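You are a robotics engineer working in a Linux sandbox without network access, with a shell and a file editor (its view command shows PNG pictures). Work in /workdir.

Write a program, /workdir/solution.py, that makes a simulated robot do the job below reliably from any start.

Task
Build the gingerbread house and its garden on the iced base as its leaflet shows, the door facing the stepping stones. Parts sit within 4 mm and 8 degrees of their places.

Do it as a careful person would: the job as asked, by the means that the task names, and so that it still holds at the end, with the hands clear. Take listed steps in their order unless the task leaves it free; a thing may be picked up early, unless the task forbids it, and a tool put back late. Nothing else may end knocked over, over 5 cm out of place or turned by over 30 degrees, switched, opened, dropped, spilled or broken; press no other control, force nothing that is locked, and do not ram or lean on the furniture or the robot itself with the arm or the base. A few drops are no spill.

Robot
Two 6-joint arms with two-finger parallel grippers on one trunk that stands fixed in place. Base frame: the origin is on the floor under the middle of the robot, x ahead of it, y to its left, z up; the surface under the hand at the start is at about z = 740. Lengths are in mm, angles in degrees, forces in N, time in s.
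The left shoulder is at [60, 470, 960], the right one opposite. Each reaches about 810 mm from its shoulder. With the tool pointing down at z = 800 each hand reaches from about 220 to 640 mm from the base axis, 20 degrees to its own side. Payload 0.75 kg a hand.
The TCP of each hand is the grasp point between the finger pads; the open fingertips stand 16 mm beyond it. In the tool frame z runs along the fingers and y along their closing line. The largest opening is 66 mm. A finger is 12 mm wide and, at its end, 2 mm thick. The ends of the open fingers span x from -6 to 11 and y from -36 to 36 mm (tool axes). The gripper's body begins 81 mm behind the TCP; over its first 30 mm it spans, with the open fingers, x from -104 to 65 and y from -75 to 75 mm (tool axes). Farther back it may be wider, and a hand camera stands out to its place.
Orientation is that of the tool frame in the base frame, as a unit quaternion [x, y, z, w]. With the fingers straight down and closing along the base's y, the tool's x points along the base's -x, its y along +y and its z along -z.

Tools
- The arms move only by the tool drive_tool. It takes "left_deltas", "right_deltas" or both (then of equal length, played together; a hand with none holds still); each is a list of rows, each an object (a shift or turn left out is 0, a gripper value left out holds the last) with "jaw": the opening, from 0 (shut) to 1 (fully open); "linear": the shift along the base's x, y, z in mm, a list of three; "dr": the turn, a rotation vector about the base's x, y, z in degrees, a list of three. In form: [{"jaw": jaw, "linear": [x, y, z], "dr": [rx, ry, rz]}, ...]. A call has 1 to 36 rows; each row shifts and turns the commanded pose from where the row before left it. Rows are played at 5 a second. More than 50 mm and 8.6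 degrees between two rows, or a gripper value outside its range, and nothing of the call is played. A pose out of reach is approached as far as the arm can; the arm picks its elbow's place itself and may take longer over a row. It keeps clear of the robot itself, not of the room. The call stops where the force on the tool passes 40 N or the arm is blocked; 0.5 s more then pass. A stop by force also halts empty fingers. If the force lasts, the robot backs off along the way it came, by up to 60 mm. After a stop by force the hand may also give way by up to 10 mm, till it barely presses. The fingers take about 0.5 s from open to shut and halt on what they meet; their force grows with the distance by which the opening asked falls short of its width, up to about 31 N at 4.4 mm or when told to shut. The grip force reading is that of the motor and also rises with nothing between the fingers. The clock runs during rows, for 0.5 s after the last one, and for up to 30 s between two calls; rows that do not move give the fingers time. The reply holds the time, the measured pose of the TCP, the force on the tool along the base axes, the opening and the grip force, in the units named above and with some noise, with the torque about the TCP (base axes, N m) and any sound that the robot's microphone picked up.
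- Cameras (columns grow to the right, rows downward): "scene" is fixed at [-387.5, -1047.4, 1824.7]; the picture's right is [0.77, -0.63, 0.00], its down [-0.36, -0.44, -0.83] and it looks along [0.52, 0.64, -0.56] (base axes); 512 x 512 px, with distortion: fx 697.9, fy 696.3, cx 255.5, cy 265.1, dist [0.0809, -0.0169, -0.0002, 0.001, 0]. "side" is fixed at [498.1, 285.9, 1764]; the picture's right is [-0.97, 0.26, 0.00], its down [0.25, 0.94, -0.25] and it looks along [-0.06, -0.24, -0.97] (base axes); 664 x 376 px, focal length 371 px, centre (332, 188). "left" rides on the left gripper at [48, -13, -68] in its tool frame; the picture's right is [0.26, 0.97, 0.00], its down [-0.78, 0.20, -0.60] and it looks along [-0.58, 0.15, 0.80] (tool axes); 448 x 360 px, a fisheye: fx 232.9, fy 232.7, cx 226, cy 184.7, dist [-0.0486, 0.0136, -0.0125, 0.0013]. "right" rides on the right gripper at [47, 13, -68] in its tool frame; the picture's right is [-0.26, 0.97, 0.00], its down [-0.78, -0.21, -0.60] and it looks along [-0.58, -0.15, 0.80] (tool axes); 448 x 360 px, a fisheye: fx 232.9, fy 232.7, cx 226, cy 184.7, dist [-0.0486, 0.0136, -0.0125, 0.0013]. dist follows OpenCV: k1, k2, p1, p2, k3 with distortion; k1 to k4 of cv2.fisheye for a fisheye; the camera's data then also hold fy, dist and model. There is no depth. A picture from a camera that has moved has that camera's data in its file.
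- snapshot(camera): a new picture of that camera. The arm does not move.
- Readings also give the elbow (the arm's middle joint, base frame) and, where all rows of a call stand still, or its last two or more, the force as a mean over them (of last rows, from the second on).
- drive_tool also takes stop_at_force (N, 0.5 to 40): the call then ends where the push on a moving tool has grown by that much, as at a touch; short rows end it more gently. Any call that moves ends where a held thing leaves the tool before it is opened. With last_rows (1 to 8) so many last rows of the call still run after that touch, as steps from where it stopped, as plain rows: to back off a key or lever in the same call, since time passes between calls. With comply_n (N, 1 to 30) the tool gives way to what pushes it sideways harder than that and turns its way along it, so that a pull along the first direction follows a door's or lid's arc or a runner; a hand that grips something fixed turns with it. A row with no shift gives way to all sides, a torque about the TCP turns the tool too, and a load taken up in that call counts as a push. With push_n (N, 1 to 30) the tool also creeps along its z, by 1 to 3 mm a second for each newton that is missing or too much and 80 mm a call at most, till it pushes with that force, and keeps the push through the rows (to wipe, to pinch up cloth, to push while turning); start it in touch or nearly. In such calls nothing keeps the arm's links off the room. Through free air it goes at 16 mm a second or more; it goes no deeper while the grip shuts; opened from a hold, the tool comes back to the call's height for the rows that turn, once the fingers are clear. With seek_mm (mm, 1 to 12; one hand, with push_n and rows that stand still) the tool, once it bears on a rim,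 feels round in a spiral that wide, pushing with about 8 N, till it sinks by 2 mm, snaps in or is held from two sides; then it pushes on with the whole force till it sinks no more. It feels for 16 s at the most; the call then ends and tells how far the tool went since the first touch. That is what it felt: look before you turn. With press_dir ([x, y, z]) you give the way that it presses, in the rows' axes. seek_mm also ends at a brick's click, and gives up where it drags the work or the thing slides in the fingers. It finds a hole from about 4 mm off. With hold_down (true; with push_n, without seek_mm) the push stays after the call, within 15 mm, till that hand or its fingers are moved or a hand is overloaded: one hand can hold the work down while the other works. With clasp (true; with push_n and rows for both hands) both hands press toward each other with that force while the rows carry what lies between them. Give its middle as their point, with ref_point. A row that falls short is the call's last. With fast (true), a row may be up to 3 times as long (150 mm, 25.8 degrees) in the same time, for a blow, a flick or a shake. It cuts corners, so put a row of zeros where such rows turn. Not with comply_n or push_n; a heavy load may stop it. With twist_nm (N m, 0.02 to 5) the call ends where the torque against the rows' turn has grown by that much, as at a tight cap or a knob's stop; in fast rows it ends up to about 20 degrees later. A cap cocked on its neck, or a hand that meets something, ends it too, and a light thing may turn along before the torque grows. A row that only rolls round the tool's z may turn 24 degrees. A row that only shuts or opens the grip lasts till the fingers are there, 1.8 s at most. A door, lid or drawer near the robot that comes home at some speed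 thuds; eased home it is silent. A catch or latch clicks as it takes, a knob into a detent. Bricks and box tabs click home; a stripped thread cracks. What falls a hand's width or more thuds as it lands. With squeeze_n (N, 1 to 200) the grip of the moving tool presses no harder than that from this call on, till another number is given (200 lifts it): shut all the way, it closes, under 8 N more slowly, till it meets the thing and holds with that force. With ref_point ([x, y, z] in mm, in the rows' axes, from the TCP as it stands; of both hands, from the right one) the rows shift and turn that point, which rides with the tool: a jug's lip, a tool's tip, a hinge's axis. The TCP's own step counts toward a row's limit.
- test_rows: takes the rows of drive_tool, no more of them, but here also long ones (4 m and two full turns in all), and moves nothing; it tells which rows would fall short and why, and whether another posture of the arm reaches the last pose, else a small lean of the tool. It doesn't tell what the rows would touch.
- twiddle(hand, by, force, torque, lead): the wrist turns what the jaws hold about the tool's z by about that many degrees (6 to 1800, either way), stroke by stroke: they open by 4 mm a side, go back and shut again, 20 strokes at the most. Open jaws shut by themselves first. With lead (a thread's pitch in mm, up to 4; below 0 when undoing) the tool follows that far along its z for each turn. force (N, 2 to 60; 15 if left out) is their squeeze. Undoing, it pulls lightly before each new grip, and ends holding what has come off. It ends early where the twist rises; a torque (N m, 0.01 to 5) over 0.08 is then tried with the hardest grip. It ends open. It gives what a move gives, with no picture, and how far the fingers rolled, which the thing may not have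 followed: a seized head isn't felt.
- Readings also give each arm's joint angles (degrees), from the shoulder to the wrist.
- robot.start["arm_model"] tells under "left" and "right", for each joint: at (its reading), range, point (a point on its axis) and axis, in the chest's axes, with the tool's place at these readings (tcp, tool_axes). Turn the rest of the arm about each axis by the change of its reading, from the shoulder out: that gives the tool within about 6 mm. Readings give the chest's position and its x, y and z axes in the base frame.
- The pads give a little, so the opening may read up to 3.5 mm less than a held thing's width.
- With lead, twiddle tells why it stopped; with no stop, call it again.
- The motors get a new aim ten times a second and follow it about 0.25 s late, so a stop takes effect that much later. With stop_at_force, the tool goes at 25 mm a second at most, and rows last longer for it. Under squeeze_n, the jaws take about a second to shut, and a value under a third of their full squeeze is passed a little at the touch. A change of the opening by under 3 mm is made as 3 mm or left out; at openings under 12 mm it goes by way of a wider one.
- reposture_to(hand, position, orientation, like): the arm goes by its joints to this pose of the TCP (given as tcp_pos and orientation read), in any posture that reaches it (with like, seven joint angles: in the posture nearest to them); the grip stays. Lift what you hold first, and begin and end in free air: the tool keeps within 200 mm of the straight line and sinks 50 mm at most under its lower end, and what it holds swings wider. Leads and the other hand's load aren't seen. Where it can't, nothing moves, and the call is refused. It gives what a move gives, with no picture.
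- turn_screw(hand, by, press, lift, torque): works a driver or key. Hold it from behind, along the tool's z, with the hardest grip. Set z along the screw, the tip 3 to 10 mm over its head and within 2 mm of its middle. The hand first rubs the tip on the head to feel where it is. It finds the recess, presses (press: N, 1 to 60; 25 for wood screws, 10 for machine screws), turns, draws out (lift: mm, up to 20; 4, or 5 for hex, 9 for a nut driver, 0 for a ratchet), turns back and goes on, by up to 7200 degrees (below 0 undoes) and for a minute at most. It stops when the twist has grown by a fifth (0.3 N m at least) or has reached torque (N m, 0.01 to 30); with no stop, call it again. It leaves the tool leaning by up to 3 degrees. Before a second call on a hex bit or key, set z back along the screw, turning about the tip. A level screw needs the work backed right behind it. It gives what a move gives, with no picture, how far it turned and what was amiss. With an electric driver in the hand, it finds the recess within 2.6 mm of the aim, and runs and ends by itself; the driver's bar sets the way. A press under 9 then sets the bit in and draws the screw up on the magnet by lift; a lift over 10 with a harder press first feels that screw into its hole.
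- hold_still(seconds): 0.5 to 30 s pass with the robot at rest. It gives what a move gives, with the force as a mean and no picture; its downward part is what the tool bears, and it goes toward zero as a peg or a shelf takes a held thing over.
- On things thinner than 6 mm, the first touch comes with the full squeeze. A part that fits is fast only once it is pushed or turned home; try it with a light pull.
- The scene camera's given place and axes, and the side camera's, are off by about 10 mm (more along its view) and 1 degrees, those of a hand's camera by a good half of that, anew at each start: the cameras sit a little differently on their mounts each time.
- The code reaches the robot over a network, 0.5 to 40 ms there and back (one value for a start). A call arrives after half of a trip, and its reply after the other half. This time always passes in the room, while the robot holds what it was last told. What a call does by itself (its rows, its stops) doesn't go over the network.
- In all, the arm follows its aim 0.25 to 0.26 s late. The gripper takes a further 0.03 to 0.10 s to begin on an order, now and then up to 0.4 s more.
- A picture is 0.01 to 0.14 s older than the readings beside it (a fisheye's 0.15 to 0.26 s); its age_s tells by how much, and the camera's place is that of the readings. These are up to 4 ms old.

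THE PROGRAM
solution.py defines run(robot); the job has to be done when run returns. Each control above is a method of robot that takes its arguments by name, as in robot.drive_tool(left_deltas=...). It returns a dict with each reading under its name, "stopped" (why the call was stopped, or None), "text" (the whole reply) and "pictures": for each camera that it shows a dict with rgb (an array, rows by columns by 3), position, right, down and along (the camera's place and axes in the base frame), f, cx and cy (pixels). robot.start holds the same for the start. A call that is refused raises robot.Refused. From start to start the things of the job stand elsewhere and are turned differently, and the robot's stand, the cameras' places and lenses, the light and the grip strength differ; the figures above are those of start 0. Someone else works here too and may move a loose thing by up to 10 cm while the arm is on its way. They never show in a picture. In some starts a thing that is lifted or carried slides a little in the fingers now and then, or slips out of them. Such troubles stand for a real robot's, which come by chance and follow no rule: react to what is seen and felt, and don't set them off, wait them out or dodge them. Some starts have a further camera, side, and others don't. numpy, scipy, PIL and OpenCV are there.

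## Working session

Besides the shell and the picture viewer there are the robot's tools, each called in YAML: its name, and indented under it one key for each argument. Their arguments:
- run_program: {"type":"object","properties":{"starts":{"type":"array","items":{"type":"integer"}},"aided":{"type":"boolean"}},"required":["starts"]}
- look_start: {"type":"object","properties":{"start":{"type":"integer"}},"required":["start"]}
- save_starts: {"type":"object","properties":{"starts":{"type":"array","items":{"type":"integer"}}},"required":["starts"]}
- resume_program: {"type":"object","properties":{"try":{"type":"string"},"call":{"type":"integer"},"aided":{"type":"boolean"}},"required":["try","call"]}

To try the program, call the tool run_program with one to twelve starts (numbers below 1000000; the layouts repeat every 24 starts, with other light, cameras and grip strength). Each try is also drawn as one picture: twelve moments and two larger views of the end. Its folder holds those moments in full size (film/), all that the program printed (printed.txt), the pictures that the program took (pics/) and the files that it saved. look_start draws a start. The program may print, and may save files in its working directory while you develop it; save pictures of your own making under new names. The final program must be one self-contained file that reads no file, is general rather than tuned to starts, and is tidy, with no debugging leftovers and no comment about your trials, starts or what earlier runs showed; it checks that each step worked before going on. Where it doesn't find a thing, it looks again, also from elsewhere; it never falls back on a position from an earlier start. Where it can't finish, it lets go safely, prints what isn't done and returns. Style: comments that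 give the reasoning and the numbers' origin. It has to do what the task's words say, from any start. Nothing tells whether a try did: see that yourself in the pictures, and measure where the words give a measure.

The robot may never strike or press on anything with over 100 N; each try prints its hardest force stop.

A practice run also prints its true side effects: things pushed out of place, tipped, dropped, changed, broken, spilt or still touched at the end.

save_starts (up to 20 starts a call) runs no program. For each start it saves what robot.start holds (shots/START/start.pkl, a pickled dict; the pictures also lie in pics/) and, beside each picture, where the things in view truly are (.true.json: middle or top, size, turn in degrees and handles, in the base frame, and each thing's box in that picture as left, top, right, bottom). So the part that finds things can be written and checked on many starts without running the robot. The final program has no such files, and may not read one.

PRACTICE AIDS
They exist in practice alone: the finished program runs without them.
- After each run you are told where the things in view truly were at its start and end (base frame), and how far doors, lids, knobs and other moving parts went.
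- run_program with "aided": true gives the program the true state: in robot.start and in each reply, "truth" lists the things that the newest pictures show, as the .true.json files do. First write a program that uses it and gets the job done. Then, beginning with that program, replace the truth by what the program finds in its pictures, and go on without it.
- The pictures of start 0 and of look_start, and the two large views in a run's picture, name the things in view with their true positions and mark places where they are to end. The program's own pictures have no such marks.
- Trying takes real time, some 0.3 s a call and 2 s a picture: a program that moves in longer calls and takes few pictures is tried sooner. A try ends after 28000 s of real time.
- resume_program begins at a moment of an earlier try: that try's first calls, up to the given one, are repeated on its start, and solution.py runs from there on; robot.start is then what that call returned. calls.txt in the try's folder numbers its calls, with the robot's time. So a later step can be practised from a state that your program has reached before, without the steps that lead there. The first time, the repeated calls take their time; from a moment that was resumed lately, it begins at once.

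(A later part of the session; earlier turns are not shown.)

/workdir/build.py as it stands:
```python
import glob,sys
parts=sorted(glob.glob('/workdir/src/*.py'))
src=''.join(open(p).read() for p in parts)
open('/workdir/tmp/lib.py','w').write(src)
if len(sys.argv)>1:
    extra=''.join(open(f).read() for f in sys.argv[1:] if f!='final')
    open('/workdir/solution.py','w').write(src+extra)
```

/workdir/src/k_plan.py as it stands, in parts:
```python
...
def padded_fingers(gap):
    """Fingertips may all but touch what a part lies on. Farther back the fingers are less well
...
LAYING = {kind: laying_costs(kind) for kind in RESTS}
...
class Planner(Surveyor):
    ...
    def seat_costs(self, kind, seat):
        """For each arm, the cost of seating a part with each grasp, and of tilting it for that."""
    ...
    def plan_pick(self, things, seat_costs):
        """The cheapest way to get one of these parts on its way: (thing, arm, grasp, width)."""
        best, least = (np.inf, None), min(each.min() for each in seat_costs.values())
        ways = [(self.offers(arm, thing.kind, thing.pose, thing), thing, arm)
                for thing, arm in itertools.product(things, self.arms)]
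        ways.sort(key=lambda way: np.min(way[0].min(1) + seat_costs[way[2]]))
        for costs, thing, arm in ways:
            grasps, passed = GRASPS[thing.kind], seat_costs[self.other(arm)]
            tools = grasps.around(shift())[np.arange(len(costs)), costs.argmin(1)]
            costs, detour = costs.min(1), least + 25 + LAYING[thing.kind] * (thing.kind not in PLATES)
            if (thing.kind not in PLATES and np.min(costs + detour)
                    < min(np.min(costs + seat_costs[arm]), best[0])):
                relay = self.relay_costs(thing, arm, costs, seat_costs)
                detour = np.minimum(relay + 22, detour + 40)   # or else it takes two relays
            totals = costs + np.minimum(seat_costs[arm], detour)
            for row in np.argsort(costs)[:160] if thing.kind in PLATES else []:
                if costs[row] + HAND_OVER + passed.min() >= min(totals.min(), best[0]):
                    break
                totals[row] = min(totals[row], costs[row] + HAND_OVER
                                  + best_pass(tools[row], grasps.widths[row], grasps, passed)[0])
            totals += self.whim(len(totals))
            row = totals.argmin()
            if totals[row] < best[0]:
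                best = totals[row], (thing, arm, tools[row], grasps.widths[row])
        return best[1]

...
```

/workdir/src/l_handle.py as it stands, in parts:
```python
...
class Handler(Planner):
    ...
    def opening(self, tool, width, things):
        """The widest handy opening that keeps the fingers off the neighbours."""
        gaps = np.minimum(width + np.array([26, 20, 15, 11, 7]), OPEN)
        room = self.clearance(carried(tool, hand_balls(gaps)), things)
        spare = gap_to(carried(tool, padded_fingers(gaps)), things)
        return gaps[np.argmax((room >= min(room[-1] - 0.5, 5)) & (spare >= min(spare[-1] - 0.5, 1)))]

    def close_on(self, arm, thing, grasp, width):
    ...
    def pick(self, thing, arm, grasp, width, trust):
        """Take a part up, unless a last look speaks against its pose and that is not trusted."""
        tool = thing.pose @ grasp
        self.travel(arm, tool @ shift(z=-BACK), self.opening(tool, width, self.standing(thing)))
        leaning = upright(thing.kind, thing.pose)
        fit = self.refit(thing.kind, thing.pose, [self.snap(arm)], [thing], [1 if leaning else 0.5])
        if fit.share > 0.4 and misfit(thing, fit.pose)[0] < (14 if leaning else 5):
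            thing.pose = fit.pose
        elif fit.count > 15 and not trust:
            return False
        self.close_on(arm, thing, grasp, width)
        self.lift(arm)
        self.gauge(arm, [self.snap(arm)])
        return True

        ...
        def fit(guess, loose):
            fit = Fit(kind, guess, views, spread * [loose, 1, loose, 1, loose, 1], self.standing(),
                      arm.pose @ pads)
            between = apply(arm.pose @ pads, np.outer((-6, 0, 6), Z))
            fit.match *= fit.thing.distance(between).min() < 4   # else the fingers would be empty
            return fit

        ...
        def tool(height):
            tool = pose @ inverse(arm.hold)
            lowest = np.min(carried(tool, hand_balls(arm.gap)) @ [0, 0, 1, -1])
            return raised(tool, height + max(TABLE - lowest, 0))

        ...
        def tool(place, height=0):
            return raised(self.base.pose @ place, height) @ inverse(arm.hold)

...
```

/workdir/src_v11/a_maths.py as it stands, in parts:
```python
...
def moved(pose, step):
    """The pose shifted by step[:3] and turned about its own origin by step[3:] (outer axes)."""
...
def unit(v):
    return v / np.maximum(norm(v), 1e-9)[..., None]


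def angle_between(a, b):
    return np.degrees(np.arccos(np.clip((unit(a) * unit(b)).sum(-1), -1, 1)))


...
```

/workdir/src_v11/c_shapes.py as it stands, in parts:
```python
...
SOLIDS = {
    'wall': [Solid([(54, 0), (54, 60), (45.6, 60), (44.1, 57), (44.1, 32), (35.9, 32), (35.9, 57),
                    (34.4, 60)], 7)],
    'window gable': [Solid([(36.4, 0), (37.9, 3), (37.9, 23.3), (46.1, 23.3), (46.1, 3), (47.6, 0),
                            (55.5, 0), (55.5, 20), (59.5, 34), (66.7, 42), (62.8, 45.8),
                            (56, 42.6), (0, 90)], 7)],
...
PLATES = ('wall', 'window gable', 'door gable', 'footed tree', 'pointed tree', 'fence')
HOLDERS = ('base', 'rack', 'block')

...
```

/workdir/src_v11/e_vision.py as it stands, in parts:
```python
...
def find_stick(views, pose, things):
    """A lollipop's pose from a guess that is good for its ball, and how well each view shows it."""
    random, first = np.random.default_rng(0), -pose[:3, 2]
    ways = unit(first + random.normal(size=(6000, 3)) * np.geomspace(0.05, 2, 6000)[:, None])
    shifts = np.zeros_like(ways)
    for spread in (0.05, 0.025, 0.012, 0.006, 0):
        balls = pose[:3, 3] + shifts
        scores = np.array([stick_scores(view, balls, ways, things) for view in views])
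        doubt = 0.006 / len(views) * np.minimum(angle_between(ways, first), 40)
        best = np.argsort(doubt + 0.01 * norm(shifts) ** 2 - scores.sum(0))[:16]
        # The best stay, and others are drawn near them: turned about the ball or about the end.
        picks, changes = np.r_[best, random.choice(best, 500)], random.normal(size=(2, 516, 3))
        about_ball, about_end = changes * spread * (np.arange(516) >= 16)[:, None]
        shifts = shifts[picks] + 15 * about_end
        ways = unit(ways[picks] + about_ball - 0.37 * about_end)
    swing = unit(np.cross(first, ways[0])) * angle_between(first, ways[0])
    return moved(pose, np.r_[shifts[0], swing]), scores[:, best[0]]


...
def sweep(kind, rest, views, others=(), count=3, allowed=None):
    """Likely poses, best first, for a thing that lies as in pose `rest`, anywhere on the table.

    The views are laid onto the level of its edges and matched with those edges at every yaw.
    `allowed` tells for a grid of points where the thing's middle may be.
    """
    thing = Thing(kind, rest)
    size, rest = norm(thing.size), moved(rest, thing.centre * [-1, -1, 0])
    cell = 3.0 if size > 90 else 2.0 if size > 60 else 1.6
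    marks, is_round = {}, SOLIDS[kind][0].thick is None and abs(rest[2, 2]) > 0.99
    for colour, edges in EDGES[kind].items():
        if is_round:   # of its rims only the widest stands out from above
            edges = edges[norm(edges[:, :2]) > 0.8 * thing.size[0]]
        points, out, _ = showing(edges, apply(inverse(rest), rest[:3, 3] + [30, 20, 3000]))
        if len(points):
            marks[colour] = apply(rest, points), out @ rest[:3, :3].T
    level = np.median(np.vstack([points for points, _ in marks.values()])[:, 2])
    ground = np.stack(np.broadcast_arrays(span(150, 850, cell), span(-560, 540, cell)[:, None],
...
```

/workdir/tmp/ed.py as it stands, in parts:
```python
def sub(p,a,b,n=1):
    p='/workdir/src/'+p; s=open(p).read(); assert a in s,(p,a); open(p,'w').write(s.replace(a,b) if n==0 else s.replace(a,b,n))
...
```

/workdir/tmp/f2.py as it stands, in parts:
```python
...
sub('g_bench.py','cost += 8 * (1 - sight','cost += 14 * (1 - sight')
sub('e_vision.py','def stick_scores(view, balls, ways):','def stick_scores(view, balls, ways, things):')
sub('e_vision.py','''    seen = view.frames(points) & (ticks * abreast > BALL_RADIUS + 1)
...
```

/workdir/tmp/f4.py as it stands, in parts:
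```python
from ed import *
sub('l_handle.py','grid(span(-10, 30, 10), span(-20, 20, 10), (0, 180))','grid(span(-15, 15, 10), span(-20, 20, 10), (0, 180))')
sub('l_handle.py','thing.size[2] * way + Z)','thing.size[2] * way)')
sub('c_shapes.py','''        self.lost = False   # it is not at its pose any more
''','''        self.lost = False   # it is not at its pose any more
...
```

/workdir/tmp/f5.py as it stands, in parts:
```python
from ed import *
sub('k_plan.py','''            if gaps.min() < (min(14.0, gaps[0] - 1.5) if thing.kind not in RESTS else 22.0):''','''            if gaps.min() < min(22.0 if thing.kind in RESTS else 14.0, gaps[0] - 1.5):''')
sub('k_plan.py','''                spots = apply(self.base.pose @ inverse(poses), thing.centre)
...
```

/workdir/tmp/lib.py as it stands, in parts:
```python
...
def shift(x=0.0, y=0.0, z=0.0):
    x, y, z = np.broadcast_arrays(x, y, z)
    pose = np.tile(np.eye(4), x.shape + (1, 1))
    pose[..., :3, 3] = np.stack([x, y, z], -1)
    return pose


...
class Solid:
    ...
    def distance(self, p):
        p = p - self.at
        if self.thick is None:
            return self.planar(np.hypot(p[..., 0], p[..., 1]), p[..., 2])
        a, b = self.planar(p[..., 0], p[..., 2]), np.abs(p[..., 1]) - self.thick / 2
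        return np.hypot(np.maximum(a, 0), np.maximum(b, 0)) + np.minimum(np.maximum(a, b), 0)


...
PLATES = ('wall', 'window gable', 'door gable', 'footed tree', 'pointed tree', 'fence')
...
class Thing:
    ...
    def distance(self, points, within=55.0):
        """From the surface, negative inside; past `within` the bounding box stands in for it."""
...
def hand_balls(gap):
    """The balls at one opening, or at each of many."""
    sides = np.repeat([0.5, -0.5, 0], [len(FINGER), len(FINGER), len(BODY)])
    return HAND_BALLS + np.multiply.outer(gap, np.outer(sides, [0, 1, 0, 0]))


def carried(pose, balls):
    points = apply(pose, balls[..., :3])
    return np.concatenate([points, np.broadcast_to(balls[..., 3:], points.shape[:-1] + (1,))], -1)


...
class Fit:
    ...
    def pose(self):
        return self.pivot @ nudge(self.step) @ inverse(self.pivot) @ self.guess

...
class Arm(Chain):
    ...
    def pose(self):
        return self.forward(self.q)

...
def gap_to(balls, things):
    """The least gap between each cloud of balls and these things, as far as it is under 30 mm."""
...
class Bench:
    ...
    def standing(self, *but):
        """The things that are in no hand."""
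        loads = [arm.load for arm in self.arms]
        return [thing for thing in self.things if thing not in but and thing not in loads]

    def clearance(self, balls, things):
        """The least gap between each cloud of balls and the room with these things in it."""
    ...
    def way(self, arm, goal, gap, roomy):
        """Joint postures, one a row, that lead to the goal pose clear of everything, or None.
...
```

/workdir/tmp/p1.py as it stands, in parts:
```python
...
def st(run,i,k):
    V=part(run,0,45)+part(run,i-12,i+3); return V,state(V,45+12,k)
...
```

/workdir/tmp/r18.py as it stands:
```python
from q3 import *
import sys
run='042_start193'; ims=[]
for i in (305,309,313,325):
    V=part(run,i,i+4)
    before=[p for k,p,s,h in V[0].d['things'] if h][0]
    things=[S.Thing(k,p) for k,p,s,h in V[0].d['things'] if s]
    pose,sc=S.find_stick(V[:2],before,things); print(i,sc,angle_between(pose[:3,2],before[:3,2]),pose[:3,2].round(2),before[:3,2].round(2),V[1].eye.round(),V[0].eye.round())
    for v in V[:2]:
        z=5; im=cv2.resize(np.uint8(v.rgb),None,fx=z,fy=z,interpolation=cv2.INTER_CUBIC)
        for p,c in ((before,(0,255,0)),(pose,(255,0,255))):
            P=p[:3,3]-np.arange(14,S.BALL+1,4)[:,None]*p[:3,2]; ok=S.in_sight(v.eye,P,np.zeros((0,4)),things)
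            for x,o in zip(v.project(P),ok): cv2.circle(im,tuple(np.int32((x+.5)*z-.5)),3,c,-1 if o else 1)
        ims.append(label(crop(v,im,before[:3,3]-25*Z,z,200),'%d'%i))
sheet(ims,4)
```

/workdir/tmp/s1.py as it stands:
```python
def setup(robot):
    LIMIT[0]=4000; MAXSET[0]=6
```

```bash
kill -- -$(cat /tmp/bash_jobs.1000/78bf73d6542a/pid); cd /workdir/tmp; python3 - <<'E'
from ed import *
sub('l_handle.py',"""        return gaps[np.argmax((room >= min(room[-1] - 0.5, 5)) & (spare >= min(spare[-1] - 0.5, 1)))]
""","""        return gaps[np.argmax((room >= min(room[-1] - 0.5, 5)) & (spare > min(spare[-1], 0) - 1))]
""")
sub('k_plan.py',"""            costs, detour = costs.min(1), least + 25 + LAYING[thing.kind] * (thing.kind not in PLATES)
            if (thing.kind not in PLATES and np.min(costs + detour)
                    < min(np.min(costs + seat_costs[arm]), best[0])):
""","""            laid = thing.kind not in PLATES   # a plate's detour is from hand to hand
            costs, detour = costs.min(1), least + 25 + laid * LAYING[thing.kind]
            if laid and np.min(costs + detour) < min(np.min(costs + seat_costs[arm]), best[0]):
""")
E
cd ..; python3 build.py; awk 'length>100' src/*.py; cd tmp; cat > r23.py <<'E'
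from p1 import *
run='042_start193'
V,b=st(run,277,193); arm=b.arms[1]; tool=arm.pose@shift(z=S.BACK)
t=min((t for t in b.things if t.kind in S.RESTS),key=lambda t:t.distance(tool[None,:3,3])[0]); things=b.standing(t); w=23
gaps=np.minimum(w+np.array([26,20,15,11,7]),S.OPEN)
print(b.opening(tool,w,things),b.clearance(S.carried(tool,S.hand_balls(gaps)),things).round(1),S.gap_to(S.carried(tool,S.hand_balls(gaps)),things).round(1),S.gap_to(S.carried(tool,S.padded_fingers(gaps)),things).round(1))
E
python3 r23.py; grep -c . ../runs/042_start193/calls.txt; grep -n ' 17[3-7][0-9]\.' ../runs/042_start193/calls.txt | cut -c1-200 | head -40
```

```text
43.0 [4.6 4.8 4.9 5.1 5.2] [ 5.2  7.9 10.2 12.1 14.1] [-1.5  1.1  3.5  5.4  7.4]
2098
1201:1201 1731.2 s drive_tool
1202:1202 1731.9 s drive_tool
1203:1203 1732.0 s snapshot
1204:1204 1734.0 s reposture_to
1205:1205 1737.5 s drive_tool
1206:1206 1738.2 s drive_tool
1207:1207 1738.3 s snapshot
1208:1208 1757.8 s reposture_to
1209:1209 1762.8 s drive_tool
1210:1210 1763.5 s drive_tool
1211:1211 1763.5 s snapshot
1212:1212 1765.2 s drive_tool
1213:1213 1767.1 s drive_tool
1214:1214 1769.1 s drive_tool
1215:1215 1771.2 s drive_tool
1216:1216 1773.8 s drive_tool
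1217:1217 1776.1 s drive_tool
1218:1218 1776.8 s drive_tool
1219:1219 1776.8 s snapshot
```

```bash
cd /workdir; cat src/i_survey.py
```

```text
# ---------------------------------------------------------------------------------------------
# Finding things
# ---------------------------------------------------------------------------------------------

def upright(kind, pose):
    """Whether this is a plate that stands in a slot."""
    return kind in PLATES and pose[2, 2] > 0.8 and pose[2, 3] > TABLE + RACK_FLOOR / 2


def misfit(thing, pose):
    """How far a part is from a pose: mm at its middle, and degrees. A round part may spin."""
    angle = norm(difference(thing.pose, pose)[3:])
    if SOLIDS[thing.kind][0].thick is None:
        angle = angle_between(thing.pose[:3, 2], pose[:3, 2])
    return norm(thing.centre - apply(pose, thing.middle)), angle


class Surveyor(Bench):
    """The bench, with the means to find out what stands where."""
    # Points to look at so that the pictures cover all of the table that the arms can reach.
    LOOKOUTS = [(500, -40), (290, -40), (660, -130), (660, -360), (470, -230), (480, -420),
                (280, -330), (280, 180), (430, 290), (610, 270)]

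    def __init__(self, robot):
        super().__init__(robot)
        self.calibration = Calibration(self.arms)
        self.missing = []   # the parts whose place is not known
        self.overviews = 0

    def base_in(self, view):
        """The base's pose in one view, free in all six ways: the camera's own errors go in too."""
        others = self.standing(self.base) + [arm.load for arm in self.arms if arm.load]
        if self.base:
            fit = Fit('base', self.base.pose, [view], [4, 4, 3, 1, 1, 1.5], others)
            if fit.match > 0.75 and fit.count > 60:
                return fit
        fits = [Fit('base', pose, [view], [8, 8, 12, 4, 4, 2])
                for pose in sweep('base', flat(0, 0, 0), [view])]
        fits = [fit for fit in fits if fit.match > 0.7 and fit.count > 90]
        return max(fits, key=lambda fit: fit.match * fit.count, default=None)

    def calibrate(self, rounds):
        """Look at the base from postures as unlike each other as may be."""
        for arm in self.arms:
            seen, lookouts = [], itertools.cycle([(520, -30), (480, 90), (520, -130), (360, 0)])

            def unlike(ways, q):
                apart = [norm((q - earlier) * [1.5, 1.5, 1, 1, 1, 0.5]) for earlier in seen]
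                steep = angle_between(ways, Z)
                return np.maximum(steep - 35, 0) / 4 - (np.min(apart, 0) / 12 if seen else 0)

            fit = self.base
            for _ in range(rounds + 5):
                spot = np.r_[self.base.centre[:2] if fit else next(lookouts), TABLE + BASE_TOP + 1]
                view = self.look(spot, [arm], (215, 260, 340) if fit else (300, 380), unlike)
                fit = self.base_in(view)
                if fit:
                    seen.append(arm.q)
                    self.place_base(self.calibration.add(arm, view, fit))
                    self.weigh_colours(arm, view, fit)
                if len(seen) == rounds:
                    break
            else:
                raise Trouble('the iced base was not found')

    def weigh_colours(self, arm, view, fit):
        """The icing is white: it tells the camera's colour cast."""
        x, y = grid(span(-120, 120, 12), span(-84, 84, 12))
        points = apply(fit.pose, np.c_[x, y, 0 * x + BASE_TOP])
        pixels = view.project(points[view.shows(points, self.standing(self.base))])
        rgb = sample(view.rgb, pixels[None])[0]
        rgb = rgb[(rgb.max(1) < 250) & (rgb[:, 2] > np.median(rgb[:, 2]) - 15)]
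        if len(rgb) > 20:
            self.balance[arm] = (self.balance[arm] + np.median(rgb[:, 1:2] / rgb, axis=0)) / 2

    def place_base(self, pose):
        if not self.base:
            self.base = Thing('base', pose)
            self.things.append(self.base)
        for thing in self.things:
            if thing.seat is not None:
                thing.pose = pose @ thing.seat
        self.base.pose = pose

    def fit(self, kind, guess, views, but=(), loose=1.0):
        """Fit a thing that rests on something: it slides and turns more than it tips or rises."""
        pivot, spread = shift(*Thing(kind, guess).centre), [3, 3, 1, 1.5, 1.5, 3]
        if upright(kind, guess):
            pivot, spread = guess, [3, 1, 0.7, 3, 1, 1.5]
        elif kind == 'lollipop':
            down = TABLE + BALL_RADIUS - guess[2, 3]   # a ball that is so low lies on the table
            guess = raised(guess, down * (down > -5))
            pivot, spread = shift(*guess[:3, 3]), [3, 3, 0.2 if down > -5 else 2, 6, 6, 6]
        elif kind not in RESTS:
            spread = [3, 3, 0.2, 0.03, 0.03, 2]
        others = [thing for thing in self.things if thing not in but]
        return Fit(kind, guess, views, loose * np.array(spread), others, pivot)

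    def survey(self):
        """Find the kit's holders and all its parts."""
        self.things, self.missing = [self.base], [kind for kind, _ in PARTS]
        views = self.overview()
        guesses = flat(*grid(span(730, 930, 4), span(-150, 250, 4)), 0)   # it faces the robot
        self.things.append(self.best_fit(
            'leaflet', guesses[[agreements('leaflet', guesses, views, 3).argmax()]], views).thing)
        self.find_rack(views)
        self.far_end, self.left_end = np.inf, self.rack.centre[1] + 125
        guesses = sweep('block', flat(0, 0, 0), views, self.things, 3, self.resting_on(False, 30))
        self.things.append(self.best_fit('block', guesses, views).thing)
        self.right_end = self.things[-1].centre[1] - 115   # the table ends soon after the block
        self.find_missing(views)
        self.floor = TABLE

    def overview(self):
        """Pictures of the whole table, each time from other places."""
        offset = 45 * bool(self.overviews) * turn(2, 137.5 * self.overviews)[:3, 0]
        views, self.overviews = [], self.overviews + 1
        for spot in self.LOOKOUTS:
            with contextlib.suppress(Trouble):
                views.append(self.look([*spot, TABLE + 20] + offset, distances=(260, 300, 340)))
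        return views

    def best_fit(self, kind, guesses, views, but=(), least=0.25):
        fits = [self.fit(kind, guess, views, but) for guess in guesses]
        if not fits or max(fit.match for fit in fits) < least:
            raise Trouble(f'the {kind} was not found')
        return max((fit for fit in fits if fit.match >= least), key=lambda fit: fit.evidence)

    def rack_views(self, pose):
        """Slanting views: from above, a plate is a mere line and a slot passes for a fence."""
        pose = pose @ turn(2, 180 * (pose[0, 0] < 0))
        return [self.look(apply(pose, [x, 0, 50]), distances=(200, 240, 280),
                          wish=from_side(Z - lean * pose[:3, 0], 0.4))
                for x, lean in ((-110, 1.1), (-60, 0.6), (20, 0.6), (100, 0.6))]

    def find_rack(self, views):
        """Find the rack and its plates, adding to the views."""
        rough = self.best_fit('rack', sweep('rack', flat(0, 0, 0), views, self.things, 1), views,
                              least=0).pose
        views += self.rack_views(rough)
        # One slot looks like the next, so only the rack's ends tell where its middle is, and it
        # takes the plates to tell which parts of it are in sight.
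        guesses, known = rough @ shift(span(-82, 82, 41)), len(self.things)
        self.rack = self.best_fit('rack', guesses, views[-4:]).thing
        self.things.append(self.rack)
        self.find_racked(views)
        slots = np.array([thing.pose[:3, 3] for thing in self.things[known + 1:]]).reshape(-1, 3)
        holding = (np.abs(apply(inverse(guesses), slots)[..., 0]) < 135).all(1)
        self.rack.pose = self.best_fit('rack', guesses[holding], views[-4:], [self.rack]).pose
        self.find_racked(views)

    def find_missing(self, views):
        self.find_racked(views)
        for x, lean in ((100, -0.5), (-100, -0.8), (0, 0.5), (100, 0.5)):   # plates hide each other
            if set(self.missing) & set(PLATES):
                with contextlib.suppress(Trouble):
                    way = np.sign(self.rack.pose[0, 0]) * self.rack.pose[:3, 0]
                    spots = self.rack.centre + x * way + np.outer((-30, 0, 30), Y) + 55 * Z
                    views = views + [self.look(spots, wish=from_side(Z + lean * way, 0.3))]
                    self.find_racked(views[-1:])
        for kind in sorted(self.missing, key=lambda kind: kind == 'stem'):   # the faintest is last
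            with contextlib.suppress(Trouble):
                self.things.append(Thing(kind, self.search(kind, views)))
                self.missing.remove(kind)

    def resting_on(self, holder, margin=4.0):
        """Tells where something can lie: on the bare table, or else on a holder's bare top."""
        things = self.standing()

        def allowed(ground):
            low, high = (ground * [1, 1, 0] + (TABLE + height) * Z for height in (3, 24))
            if holder:
                taken = [t.distance(high, margin) < margin for t in things if t.kind in RESTS]
                return ~np.any(taken, axis=0) & np.any(
                    [t.distance(low, 0.1) <= 0 for t in things if t.kind in HOLDERS], axis=0)
            return np.all([t.distance(low, margin) >= margin for t in things]
                          + [ground[..., 1] < self.left_end], axis=0)
        return allowed

    def find_racked(self, views):
        """Look for the missing plates in the rack, in the views that face each slot best."""
        fits = []
        for slot in RACK_SLOTS:
            line = apply(self.rack.pose, np.c_[[slot] * 9, span(-88, 88, 22), [45] * 9])

            def worth(view):
                ways = view.eye - line
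                facing = np.minimum(np.abs(unit(ways) @ self.rack.pose[:3, 0]), 0.55)
                return view.shows(line, self.things) @ (facing / norm(ways) ** 2)

            best = sorted(views, key=worth)[-4:]
            for kind in sorted(set(self.missing) & set(PLATES)):
                room = 96 - SOLIDS[kind][0].size[0]
                places, leans = grid(span(-room, room, 2), (-9, 0, 9))
                poses = self.rack.pose @ flat(slot, places, 90, RACK_FLOOR) @ turn(0, leans)
                sights = [view.for_kind(kind, self.things) for view in best]
                scores = agreements(kind, poses, sights, 2)
                while scores.max() > 2.4 * len(best):
                    peak = scores.argmax()
                    scores[np.abs(places - places[peak]) < (100 - room) * 0.6] = 0
                    fits.append(self.fit(kind, poses[peak], best))
        for fit in sorted(fits, key=lambda fit: -fit.evidence):
            if (fit.thing.kind in self.missing and self.plausible(fit.thing)
                    and fit.match > (0.35 if len(views) > 1 else 0.55)
                    and fit.count > 10 + 12 * len(fit.views)):
                self.missing.remove(fit.thing.kind)
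                self.things.append(fit.thing)

    def lying(self, kind, views):
        """Batches of poses at which a part may lie, the likeliest ways of lying first."""
        for holder in (True, False) if kind in ('cap', 'candy stick') else (False, True):
            level, allowed = TABLE + 19 * holder, self.resting_on(holder)
            for rest in RESTS[kind][::-1 if kind == 'stem' else 1]:
                yield sweep(kind, raised(rest, level), views, self.things, 4, allowed)
            if kind in PLATES:   # it may have landed on its foot
                yield sweep(kind, shift(z=level), views, self.things, 4, allowed)
            if kind == 'lollipop':   # over an edge or leaning in the block's hole: go by its ball
                for height, lean in [(BALL_RADIUS, 75)] + [(30, 25)] * holder:
                    for ball in sweep(kind, shift(z=level + height), views, self.things, 1,
                                      allowed):
                        yield ball @ turn(2, span(0, 340, 20)) @ turn(0, lean)
        seats = [self.base.pose @ seat for each, seat in PARTS if each == kind]
        yield seats
        for seat in seats * (kind == 'roof'):   # slid askew on the gables
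            x, y, angle = grid(span(-8, 40, 4), span(-28, 28, 4), span(-60, 60, 6))
            poses = seat @ shift(x, y, 3) @ turn(2, angle)
            scores = np.hstack([agreements(kind, some, views, 3) for some in np.split(poses, 13)])
            yield poses[np.argsort(-scores)[:30:5]]
        yield sweep(kind, raised(RESTS[kind][0], TABLE + 19), views, self.things, 4)

    def search(self, kind, views):
        """The pose of a part of this kind that is not among the known things."""
        def nearest(spot):
            return [view for view in sorted(views, key=lambda view: norm(view.eye - spot))
                    if view.shows(spot[None])[0]][:3]

        batches = ([self.fit(kind, guess, nearest(Thing(kind, guess).centre)) for guess in batch]
                   for batch in self.lying(kind, views))
        for fits in batches:
            fits = [fit for fit in fits if fit.share > 0.3 and self.plausible(fit.thing)]
            for fit in sorted(fits, key=lambda fit: -fit.share)[:2]:
                fit = self.confirm(fit)
                if fit:
                    return fit.pose
        raise Trouble(f'a {kind} was not found')

    def plausible(self, part):
        """Whether a part can be there: it rests on something, and passes through nothing."""
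        core = apply(part.pose, PART_BALLS[part.kind][:, :3])
        skin = apply(part.pose, np.vstack(list(EDGES[part.kind].values()))[:, :3])
        rests = np.min([skin[:, 2] - TABLE] + [thing.distance(skin) for thing in self.things]) < 6
        return rests and all(thing.distance(part.centre[None])[0] > 0 if thing.kind in HOLDERS
                             else (thing.distance(core) < 2).mean() < 0.2 for thing in self.things)

    def refit(self, kind, guess, views, but=(), looseness=(1, 3, 6)):
        """Fit a part that may have shifted or tipped: ever more loosely till it matches well.

        A plate slides along its slot, and leans in it by up to 12 degrees, or by twice that if it
        was knocked; a lollipop rolls. A loose fit may slide along the line of sight, so it has to
        match clearly better.
        """
        best, steps = (-1, None), [shift()]
        if upright(kind, guess):
            steps += [*turn(0, [-8, 8, -18, 18]), *shift([-10, 10, -20, 20])]
        elif kind == 'lollipop' and len(looseness) > 1:
            rolled = shift(*guess[:3, 3]) @ turn(2, span(0, 340, 20)) @ turn(0, 80)
            steps += [*inverse(guess) @ rolled]
        for loose in looseness:
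            for step in steps if loose == looseness[0] else steps[:1]:
                fit = self.fit(kind, guess @ step, views, but, loose)
                if loose > 1:
                    fit = self.fit(kind, fit.pose, views, but, 1.5)
                score = fit.match * (fit.count > 12) - 0.025 * (loose - 1)
                score -= min(norm(difference(shift(), step)) / 400, 0.06)
                best = max(best, (score, fit), key=lambda pair: pair[0])
                if score > 0.72:
                    break
            if best[0] > (0.45 if upright(kind, guess) else 0.7):
                break
        return best[1]

    def examine(self, thing, enough):
        """Fit a part in a close look. One picture hardly tells distance, so a part that is not
        quite as thought gets a second, from aside. A stem or a lollipop that stands is a mere
        disc from above.
        """
        slant = 28 if thing.kind == 'stem' else 50 * (thing.kind == 'lollipop') * thing.pose[2, 2]

        def first(ways, _):
            return 0.1 * np.abs(angle_between(ways, Z) - slant)

        def aside(ways, q):
            apart = angle_between(ways, views[0].eye - thing.centre)
            return 0.15 * np.abs(apart - 45) + first(ways, q) / 3

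        spots, views = apply(thing.pose, PART_BALLS[thing.kind][:, :3]), []
        for wish in (across(thing.pose, Z) if upright(thing.kind, thing.pose) else first, aside):
            views.append(self.look(spots, wish=wish, but=[thing]))
            fit = self.refit(thing.kind, thing.pose, views, [thing])
            if fit.match > enough and misfit(thing, fit.pose)[0] < 3.5:
                break
        return fit

    def confirm(self, fit):
        """Bear a fit out by close looks."""
        least = 0.64 if fit.thing.kind == 'stem' else 0.5   # pale wood may pass for a stem
        try:
            fit = self.examine(fit.thing, 0.8)
            if least - 0.12 < fit.match <= least and self.plausible(fit.thing):
                fit = self.examine(fit.thing, 0.8)
        except Trouble:
            return None
        sure = fit.match > least and fit.count > 20
        if fit.thing.kind == 'cap':   # only the dark hole in its underside tells which way up it is
            view, ring = fit.views[0], apply(turn(2, span(0, 315, 45)), 8 * X)
            pixels = view.project(fit.thing.centre + 7 * Z + [0 * ring, ring])
            red = sample(view.rgb, pixels)[..., 0]
            sure &= (red[0, 0] < 0.6 * np.median(red[1])) == (fit.pose[2, 2] < 0)
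        return fit if sure and self.plausible(fit.thing) else None
```

```bash
cd /workdir; cat src/a_maths.py | sed -n 1,130p; cat src/f_arm.py
```

```text
"""Build the gingerbread house and its garden on the iced base, in the leaflet's order.

Units are mm, degrees and N. A pose is a 4x4 matrix; most helpers take whole stacks of them.
"""
import contextlib
import copy
import heapq
import itertools

import cv2
import numpy as np
from scipy.optimize import least_squares
from scipy.spatial.transform import Rotation

TABLE = 740.0   # height of the table top, from the task
X, Y, Z = np.eye(3)


class Trouble(Exception):
    """A step did not work out; the caller looks again and tries anew."""


# ---------------------------------------------------------------------------------------------
# Poses
# ---------------------------------------------------------------------------------------------

def shift(x=0.0, y=0.0, z=0.0):
    x, y, z = np.broadcast_arrays(x, y, z)
    pose = np.tile(np.eye(4), x.shape + (1, 1))
    pose[..., :3, 3] = np.stack([x, y, z], -1)
    return pose


def turn(axis, angle):
    """Rotation about axis 0, 1 or 2 (x, y or z)."""
    angle = np.radians(angle)
    pose = np.tile(np.eye(4), np.shape(angle) + (1, 1))
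    i, j = (axis + 1) % 3, (axis + 2) % 3
    pose[..., i, i] = pose[..., j, j] = np.cos(angle)
    pose[..., j, i] = np.sin(angle)
    pose[..., i, j] = -np.sin(angle)
    return pose


def flat(x, y, yaw, z=TABLE):
    return shift(x, y, z) @ turn(2, yaw)


def inverse(pose):
    out = np.array(pose)
    out[..., :3, :3] = np.swapaxes(pose[..., :3, :3], -1, -2)
    out[..., :3, 3] = -np.einsum('...ij,...j->...i', out[..., :3, :3], pose[..., :3, 3])
    return out


def apply(pose, points):
    """Points (n, 3) carried by one pose or by each pose of a stack; a single point works too."""
    points = np.asarray(points, float)
    if points.ndim == 1:
        return pose[..., :3, :3] @ points + pose[..., :3, 3]
    return points @ np.swapaxes(pose[..., :3, :3], -1, -2) + pose[..., None, :3, 3]


def nudge(step):
    """The pose for a shift step[:3] and a rotation vector step[3:]."""
    pose = shift(*step[:3])
    pose[:3, :3] = cv2.Rodrigues(np.radians(np.array(step[3:], float)))[0]
    return pose


def difference(a, b):
    """Shift and rotation vector, in the outer frame's axes, that lead from pose a to pose b."""
    rotation = Rotation.from_matrix(b[:3, :3] @ a[:3, :3].T).as_rotvec(degrees=True)
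    return np.r_[b[:3, 3] - a[:3, 3], rotation]


def apart(a, b):
    """The distance between two poses, where a degree counts as 5 mm."""
    return norm(difference(a, b) * [1, 1, 1, 5, 5, 5])


def moved(pose, step):
    """The pose shifted by step[:3] and turned about its own origin by step[3:] (outer axes)."""
    out = np.array(pose)
    out[..., :3, 3] += step[:3]
    if len(step) > 3:
        out[..., :3, :3] = nudge(step)[:3, :3] @ pose[..., :3, :3]
    return out


def raised(pose, height):
    return moved(pose, height * Z)


def norm(v):
    return np.linalg.norm(v, axis=-1)


def unit(v):
    return v / np.maximum(norm(v), 1e-9)[..., None]


def angle_between(a, b):
    return np.degrees(np.arccos(np.clip((unit(a) * unit(b)).sum(-1), -1, 1)))


def heading(v):
    return np.degrees(np.arctan2(v[..., 1], v[..., 0]))


def yaw_of(pose):
    return heading(pose[..., :3, 0])


def wrap(angle):
    return (angle + 180.0) % 360.0 - 180.0


def grid(*axes):
    """All combinations of the axes' values, as one flat array per axis."""
    return [a.ravel() for a in np.meshgrid(*axes, indexing='ij')]


def span(low, high, step):
    return np.arange(low, high + step / 2, step)


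def aim(bearing, tilt=0.0, roll=0.0):
    """Tool orientation: fingers `tilt` off straight down, pointing out along `bearing`."""
    return turn(2, bearing) @ turn(1, 180.0 - np.asarray(tilt)) @ turn(2, roll)


# ---------------------------------------------------------------------------------------------
# One arm
# ---------------------------------------------------------------------------------------------

# Plates need a firm hold, or they turn between the pads. Sweets crack under the full squeeze, and
# soft ones keep a dent from 7 N on, which a light squeeze passes a little at the touch.
SQUEEZE = {**dict.fromkeys(PLATES, 25.0),
           'roof': 7.0, 'candy stick': 7.0, 'lollipop': 6.0, 'stem': 4.0, 'cap': 4.0}
# The squeezes of two hands add up, and from about 55 N they crush a plate. A taker's first touch
# may come with the full squeeze whatever limit is set, so the giver eases off to this before.
EASED = 6.0


class Arm(Chain):
    """Drives the true tool pose: the joint readings plus `zero`, which calibration finds."""
    # Measured against the readings: a joint sticks till its order leads it by so many degrees.
    STICK = np.array([0.15, 0.9, 0.35, 0.15, 0.19, 0.14])

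    def __init__(self, robot, name):
        super().__init__(name)
        self.robot, self.name = robot, name
        self.zero, self.trim, self.stick = np.zeros(6), np.zeros(6), self.STICK
        self.load, self.hold = None, None   # the thing in the hand, and its pose in the tool frame
        self.grasp, self.width = None, 0.0   # the tool's pose on it as meant, and its width there
        self.faults = 0   # how often the load has failed to go in with this hold
        self.claim = None   # postures that the other arm has to keep out of
        self.barred = []   # tool poses short of which it has been held up
        self.read(robot.start)
        picture = robot.start['pictures'][name]
        camera = shift(*picture['position'])
        camera[:3, :3] = Rotation.from_matrix(
            np.transpose([picture[axis] for axis in ('right', 'down', 'along')])).as_matrix()
        self.mount = self.given_mount = inverse(self.pose) @ camera
        self.home = shift(300, -300 * self.sign, 1000) @ aim(35 * self.sign)
        self.order = self.pose   # the pose that the robot is commanded to

    def read(self, reply):
        """The joint angles come rounded to 0.1 degrees; the tool's reading sharpens them."""
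        q = np.delete(reply[f'{self.name}_joint angles'], 2)
        tool = shift(*reply[f'{self.name}_tcp_pos'])
        tool[:3, :3] = Rotation.from_quat(reply[f'{self.name}_orientation']).as_matrix()
        self.reading = q + np.linalg.lstsq(
            np.vstack([np.eye(6), self.jacobian(q)]),
            np.r_[np.zeros(6), difference(self.forward(q), tool)], rcond=None)[0]
        self.gap, self.force = reply[f'{self.name}_finger_gap'], reply[f'{self.name}_grip_force']
        if self.load:
            self.load.pose = self.pose @ self.hold

    @property
    def q(self):
        return self.reading + self.zero

    @property
    def pose(self):
        return self.forward(self.q)

    def balls(self, q=None, gap=None, loaded=True):
        """The hand, the forearm and the load as balls in the room, for one or many postures."""
        frames = self.links(self.q if q is None else q)
        hand = hand_balls(self.gap if gap is None else gap)
        if self.load and loaded:
            hand = np.vstack([hand, carried(self.hold, PART_BALLS[self.load.kind])])
        return np.concatenate([carried(frames[-1], hand), carried(frames[2], FOREARM_BALLS)], -2)

    def reserved(self):
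        """The balls where the arm is, and where it has said that it is about to go."""
        postures = self.q if self.claim is None else np.vstack([self.q, self.claim])
        return self.balls(postures).reshape(-1, 4)

    def holds(self, width):
        """Whether the fingers stand on something that wide. The pads give by some millimetres."""
        return 0.6 * width - 2 < self.gap < width + 2.5

    def check_load(self):
        if self.load and not self.holds(self.width):
            self.load.lost, self.load = True, None
            raise Trouble(f'the {self.name} hand has lost its load')

    def anchor(self):
        """Command the arm, in absolute terms, to where it stands.

        Rows are relative, and the robot drops without a word what it cannot do of them: near a
        limit, near itself, after a stop. All later rows would then be off by as much.
        """
        q = np.clip(self.solve(self.pose), JOINT_LOW, JOINT_HIGH)
        order = self.order_for(q)
        with contextlib.suppress(self.robot.Refused):   # the other hand may be too near
            self.read(self.robot.reposture_to(
                hand=self.name, position=order[:3, 3].tolist(),
                orientation=Rotation.from_matrix(order[:3, :3]).as_quat().tolist(),
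                like=np.insert(q - self.zero, 2, 0).tolist()))
            self.order = order

    def play(self, orders, gap=None, lag=35.0, **options):
        """Send poses (as the robot reads them) as rows. The tool may trail them by `lag`."""
        rows, poses = [], [self.order]
        for order in orders:
            step = difference(poses[-1], order)
            count = int(max(norm(step[:3]) / 49, norm(step[3:]) / 8.5)) + 1
            row = {'linear': (step[:3] / count).tolist(), 'dr': (step[3:] / count).tolist()}
            rows += [row if gap is None else {**row, 'jaw': min(gap / OPEN, 1.0)}] * count
            poses += [moved(order, -step * k / count) for k in reversed(range(count))]
        for first in range(0, len(rows), 36):
            reply = self.robot.drive_tool(**{f'{self.name}_deltas': rows[first:first + 36]},
                                          **options)
            self.read(reply)
            self.order = poses[min(first + 36, len(rows))]
            behind = apart(self.order, self.forward(self.reading)) > lag
            if reply['stopped'] or behind:
                self.order = self.forward(self.reading)
                self.anchor()
            self.check_load()
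            if reply['stopped'] or behind:
                raise Trouble(f'the {self.name} arm is held up: {reply["stopped"] or "it lags"}')

    def order_for(self, q, lead=0.0):
        """The order that holds the joints at q, where shoulder and elbow sag under the arm."""
        frames = self.links(q)
        levers = [norm(frames[-1][..., :2, 3] + 3 * frames[4][..., :2, 3]
                       - 4 * frames[k][..., :2, 3]) / 4 for k in (1, 2)]
        sag = np.multiply.outer(levers[0], [0, -0.002, 0, 0, 0, 0])
        sag += np.multiply.outer(levers[1], [0, 0, -0.0014, 0, 0, 0])
        return self.forward(q - self.zero + sag + self.trim + lead)

    def follow(self, path, gap=None, free=True):
        """Go through joint postures, one a row, leading each joint by its friction.

        In free air, what a joint misses by tells its sag and its friction at this place.
        """
        ways = np.transpose([courses(steps) for steps in np.diff([self.q, *path], axis=0).T])
        orders = list(self.order_for(path, self.stick * ways))
        # The last row takes the lead off again, or the joints would creep on.
        self.play(orders + [orders[-1], self.order_for(path[-1])], gap)
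        if free and apart(self.forward(path[-1]), self.pose) < 9:   # else something held it back
            miss = 0.25 * np.clip(path[-1] - self.q, -0.6, 0.6)
            self.trim += miss
            self.stick = np.clip(self.stick + miss * ways[-1], 0.5 * self.STICK, 2 * self.STICK)

    def straight(self, pose, pace):
        """Postures along the straight line to a pose, `pace` mm a row and slower at its end."""
        step = difference(self.pose, pose)
        rows = max(norm(step[:3]) / pace, norm(step[3:]) / min(pace, 7.0))
        return self.solve(np.array([moved(self.pose, step * share) for share in eased(rows)]))

    def glide(self, pose, pace=10.0, free=True):
        self.follow(self.straight(pose, pace), free=free)

    def settle(self, pose, within):
        """Try again, a few times at most. A move scatters by 0.7 mm sideways and 1 mm in height."""
        for _ in range(3):
            if norm(difference(self.pose, pose) * [1, 1, 0.6, 1, 1, 1]) > within:
                self.follow(self.solve(pose)[None])

    def grip(self, gap, squeeze=18.0):
        self.play([self.order], gap, squeeze_n=squeeze)

    def shut_on(self, kind, width):
        """Returns whether the fingers have met the part."""
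        gap = self.gap
        with contextlib.suppress(Trouble):   # a part that rattles between the pads stops the call
            self.grip(0, SQUEEZE[kind])
        return self.gap < gap - 2 and self.holds(width)


def courses(steps):
    """For each of a joint's steps: the way it is going, or 0 where it hardly goes anywhere."""
    runs = np.r_[0, np.cumsum(np.diff(np.sign(steps)) != 0)]
    return np.clip(np.bincount(runs, steps)[runs] / 0.05, -1, 1)


def eased(rows):
    """Shares of a way that takes `rows` rows at full speed, with a soft start and a softer end."""
    speeds = np.r_[0.4, 0.75, np.ones(int(max(np.ceil(rows - 2.4), 0))), 0.7, 0.4, 0.15]
    speeds = speeds if rows > 1.2 else np.array([0.5, 0.5, 0.2])
    return np.cumsum(speeds) / speeds.sum()
```

```bash
cd /workdir/tmp; python3 - <<'E'
from ed import *
sub('a_maths.py','''def raised(pose, height):''','''def swung(pose, origin, axis):
    """The pose at another origin, with its z turned to that axis by the shortest way."""
    swing = unit(np.cross(pose[:3, 2], axis)) * angle_between(pose[:3, 2], axis)
    return moved(pose, np.r_[origin - pose[:3, 3], swing])


def raised(pose, height):''')
sub('c_shapes.py',"HOLDERS = (","ROUND = ('candy stick', 'lollipop', 'stem', 'cap')\nHOLDERS = (")
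sub('e_vision.py',"""    swing = unit(np.cross(first, ways[0])) * angle_between(first, ways[0])
    return moved(pose, np.r_[shifts[0], swing]), scores[:, best[0]]
""","""    return swung(pose, pose[:3, 3] + shifts[0], -ways[0]), scores[:, best[0]]
""")
sub('e_vision.py',"SOLIDS[kind][0].thick is None and abs","kind in ROUND and abs")
sub('i_survey.py',"    if SOLIDS[thing.kind][0].thick is None:","    if thing.kind in ROUND:")
sub('l_handle.py',"""            thing.pose = fit.pose
        elif fit.count > 15""","""            # Pictures do not tell a round part's spin, so the hand must not swing along with that.
            thing.pose = (swung(thing.pose, fit.pose[:3, 3], fit.pose[:3, 2]) if thing.kind in ROUND
                          else fit.pose)
        elif fit.count > 15""")
E
cd ..; python3 build.py; awk 'length>100' src/*.py; grep -n 'thick is None' src/*.py; cd tmp; python3 r18.py | head -2; grep -h -A1 'pregrasp' ../runs/042_*/note.txt | grep -B1 -E 'closed [0-9.]+/(23|18|28|9|19) ' | grep pregrasp | sed 's/.*pregrasp//' | awk '{gsub(/[][]/," "); r=sqrt($6^2+$7^2+$8^2); if(r>3.5) print r,$0}' | sort -rn | head -20
```

```text
src/c_shapes.py:34:        if self.thick is None:
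src/c_shapes.py:185:    if solid.thick is None:
305 [0.42 0.38] 22.79303880352659 [-0.13  0.36  0.92] [ 0.   -0.01  1.  ] [259.  36. 889.] [338. 187. 822.]
309 [0.41 0.37] 19.08557956858025 [-0.14  0.3   0.94] [-0.  0.  1.] [259.  36. 889.] [339. 184. 828.]
6.9029  m0.80 n79   0.9 -0.6  0.  -0.3  6.6  2.  
4.63681  m0.81 n84  -1.3  0.6  0.  -3.9  2.5 -0.2 
4.38406  m0.86 n92   0.7  0.4  0.   0.8  4.3 -0.3 
4.02616  m0.79 n62  0.2 1.  1.  3.9 0.8 0.6 
3.937  m0.76 n82   0.5 -0.8  0.  -0.9  3.8 -0.5 
3.67423  m0.98 n87  -0.3 -0.1  0.  -1.5  3.3 -0.6 
```

```bash
cd /workdir; rm -rf src_v12; cp -r src src_v12; cd tmp; (timeout 500 python3 fake2.py 11 | tail -4) & (timeout 500 python3 fake2.py 7 20 | tail -6); wait; cd ..; python3 build.py tmp/dbg.py tmp/e16.py tmp/s1.py; df -h /workdir | tail -1
```

```text
11 loll:R_ roof:R_ base [-200.   20.] wall:L>L1 wall:L>L1 wind:L>L0 door:L>L1 roof:R>R1 roof:R>R2 cand:R>R1 foot:L>L2 foot:L>L4 poin:L~>R6 poin:L~>R2 stem:R>R2 loll:R>R2 loll:R_ loll:R>R1 cap:R>R2 fenc:L>L4 fenc:L~>R6 fenc:L~>R1 | 1123 s sim, 130 cpu
7 rack [-100.    0.] base [-180.   20.] wall:L>L1 wall:L>L1 wind:L>L0 door:L>L2 roof:R>R2 roof:R>R1 cand:R>R2 foot:L>L1 foot:L>L7 poin:L~~>L2 poin:L~>R6 stem:R>R3 loll:R>R1 loll:R>R2 cap:R>R2 fenc:L~>R3 fenc:L~~~>R2 fenc:L~>R2 rack [100.   0.] | 1209 s sim, 85 cpu
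20 base [-180.   40.] wall:L>L1 wall:L>L1 wind:L>L0 door:L>L1 roof:R>R2 roof:R>R1 cand:R>R1 foot:L>L3 foot:L>L3 poin:L~>R5 poin:L~>R2 stem:R>R2 loll:R>R1 loll:R>R1 cap:R>R1 fenc:L>L4 fenc:L~~~>R2 fenc:L~>R1 | 1065 s sim, 52 cpu
/dev/vda        252G   12G   70G  15% /
```

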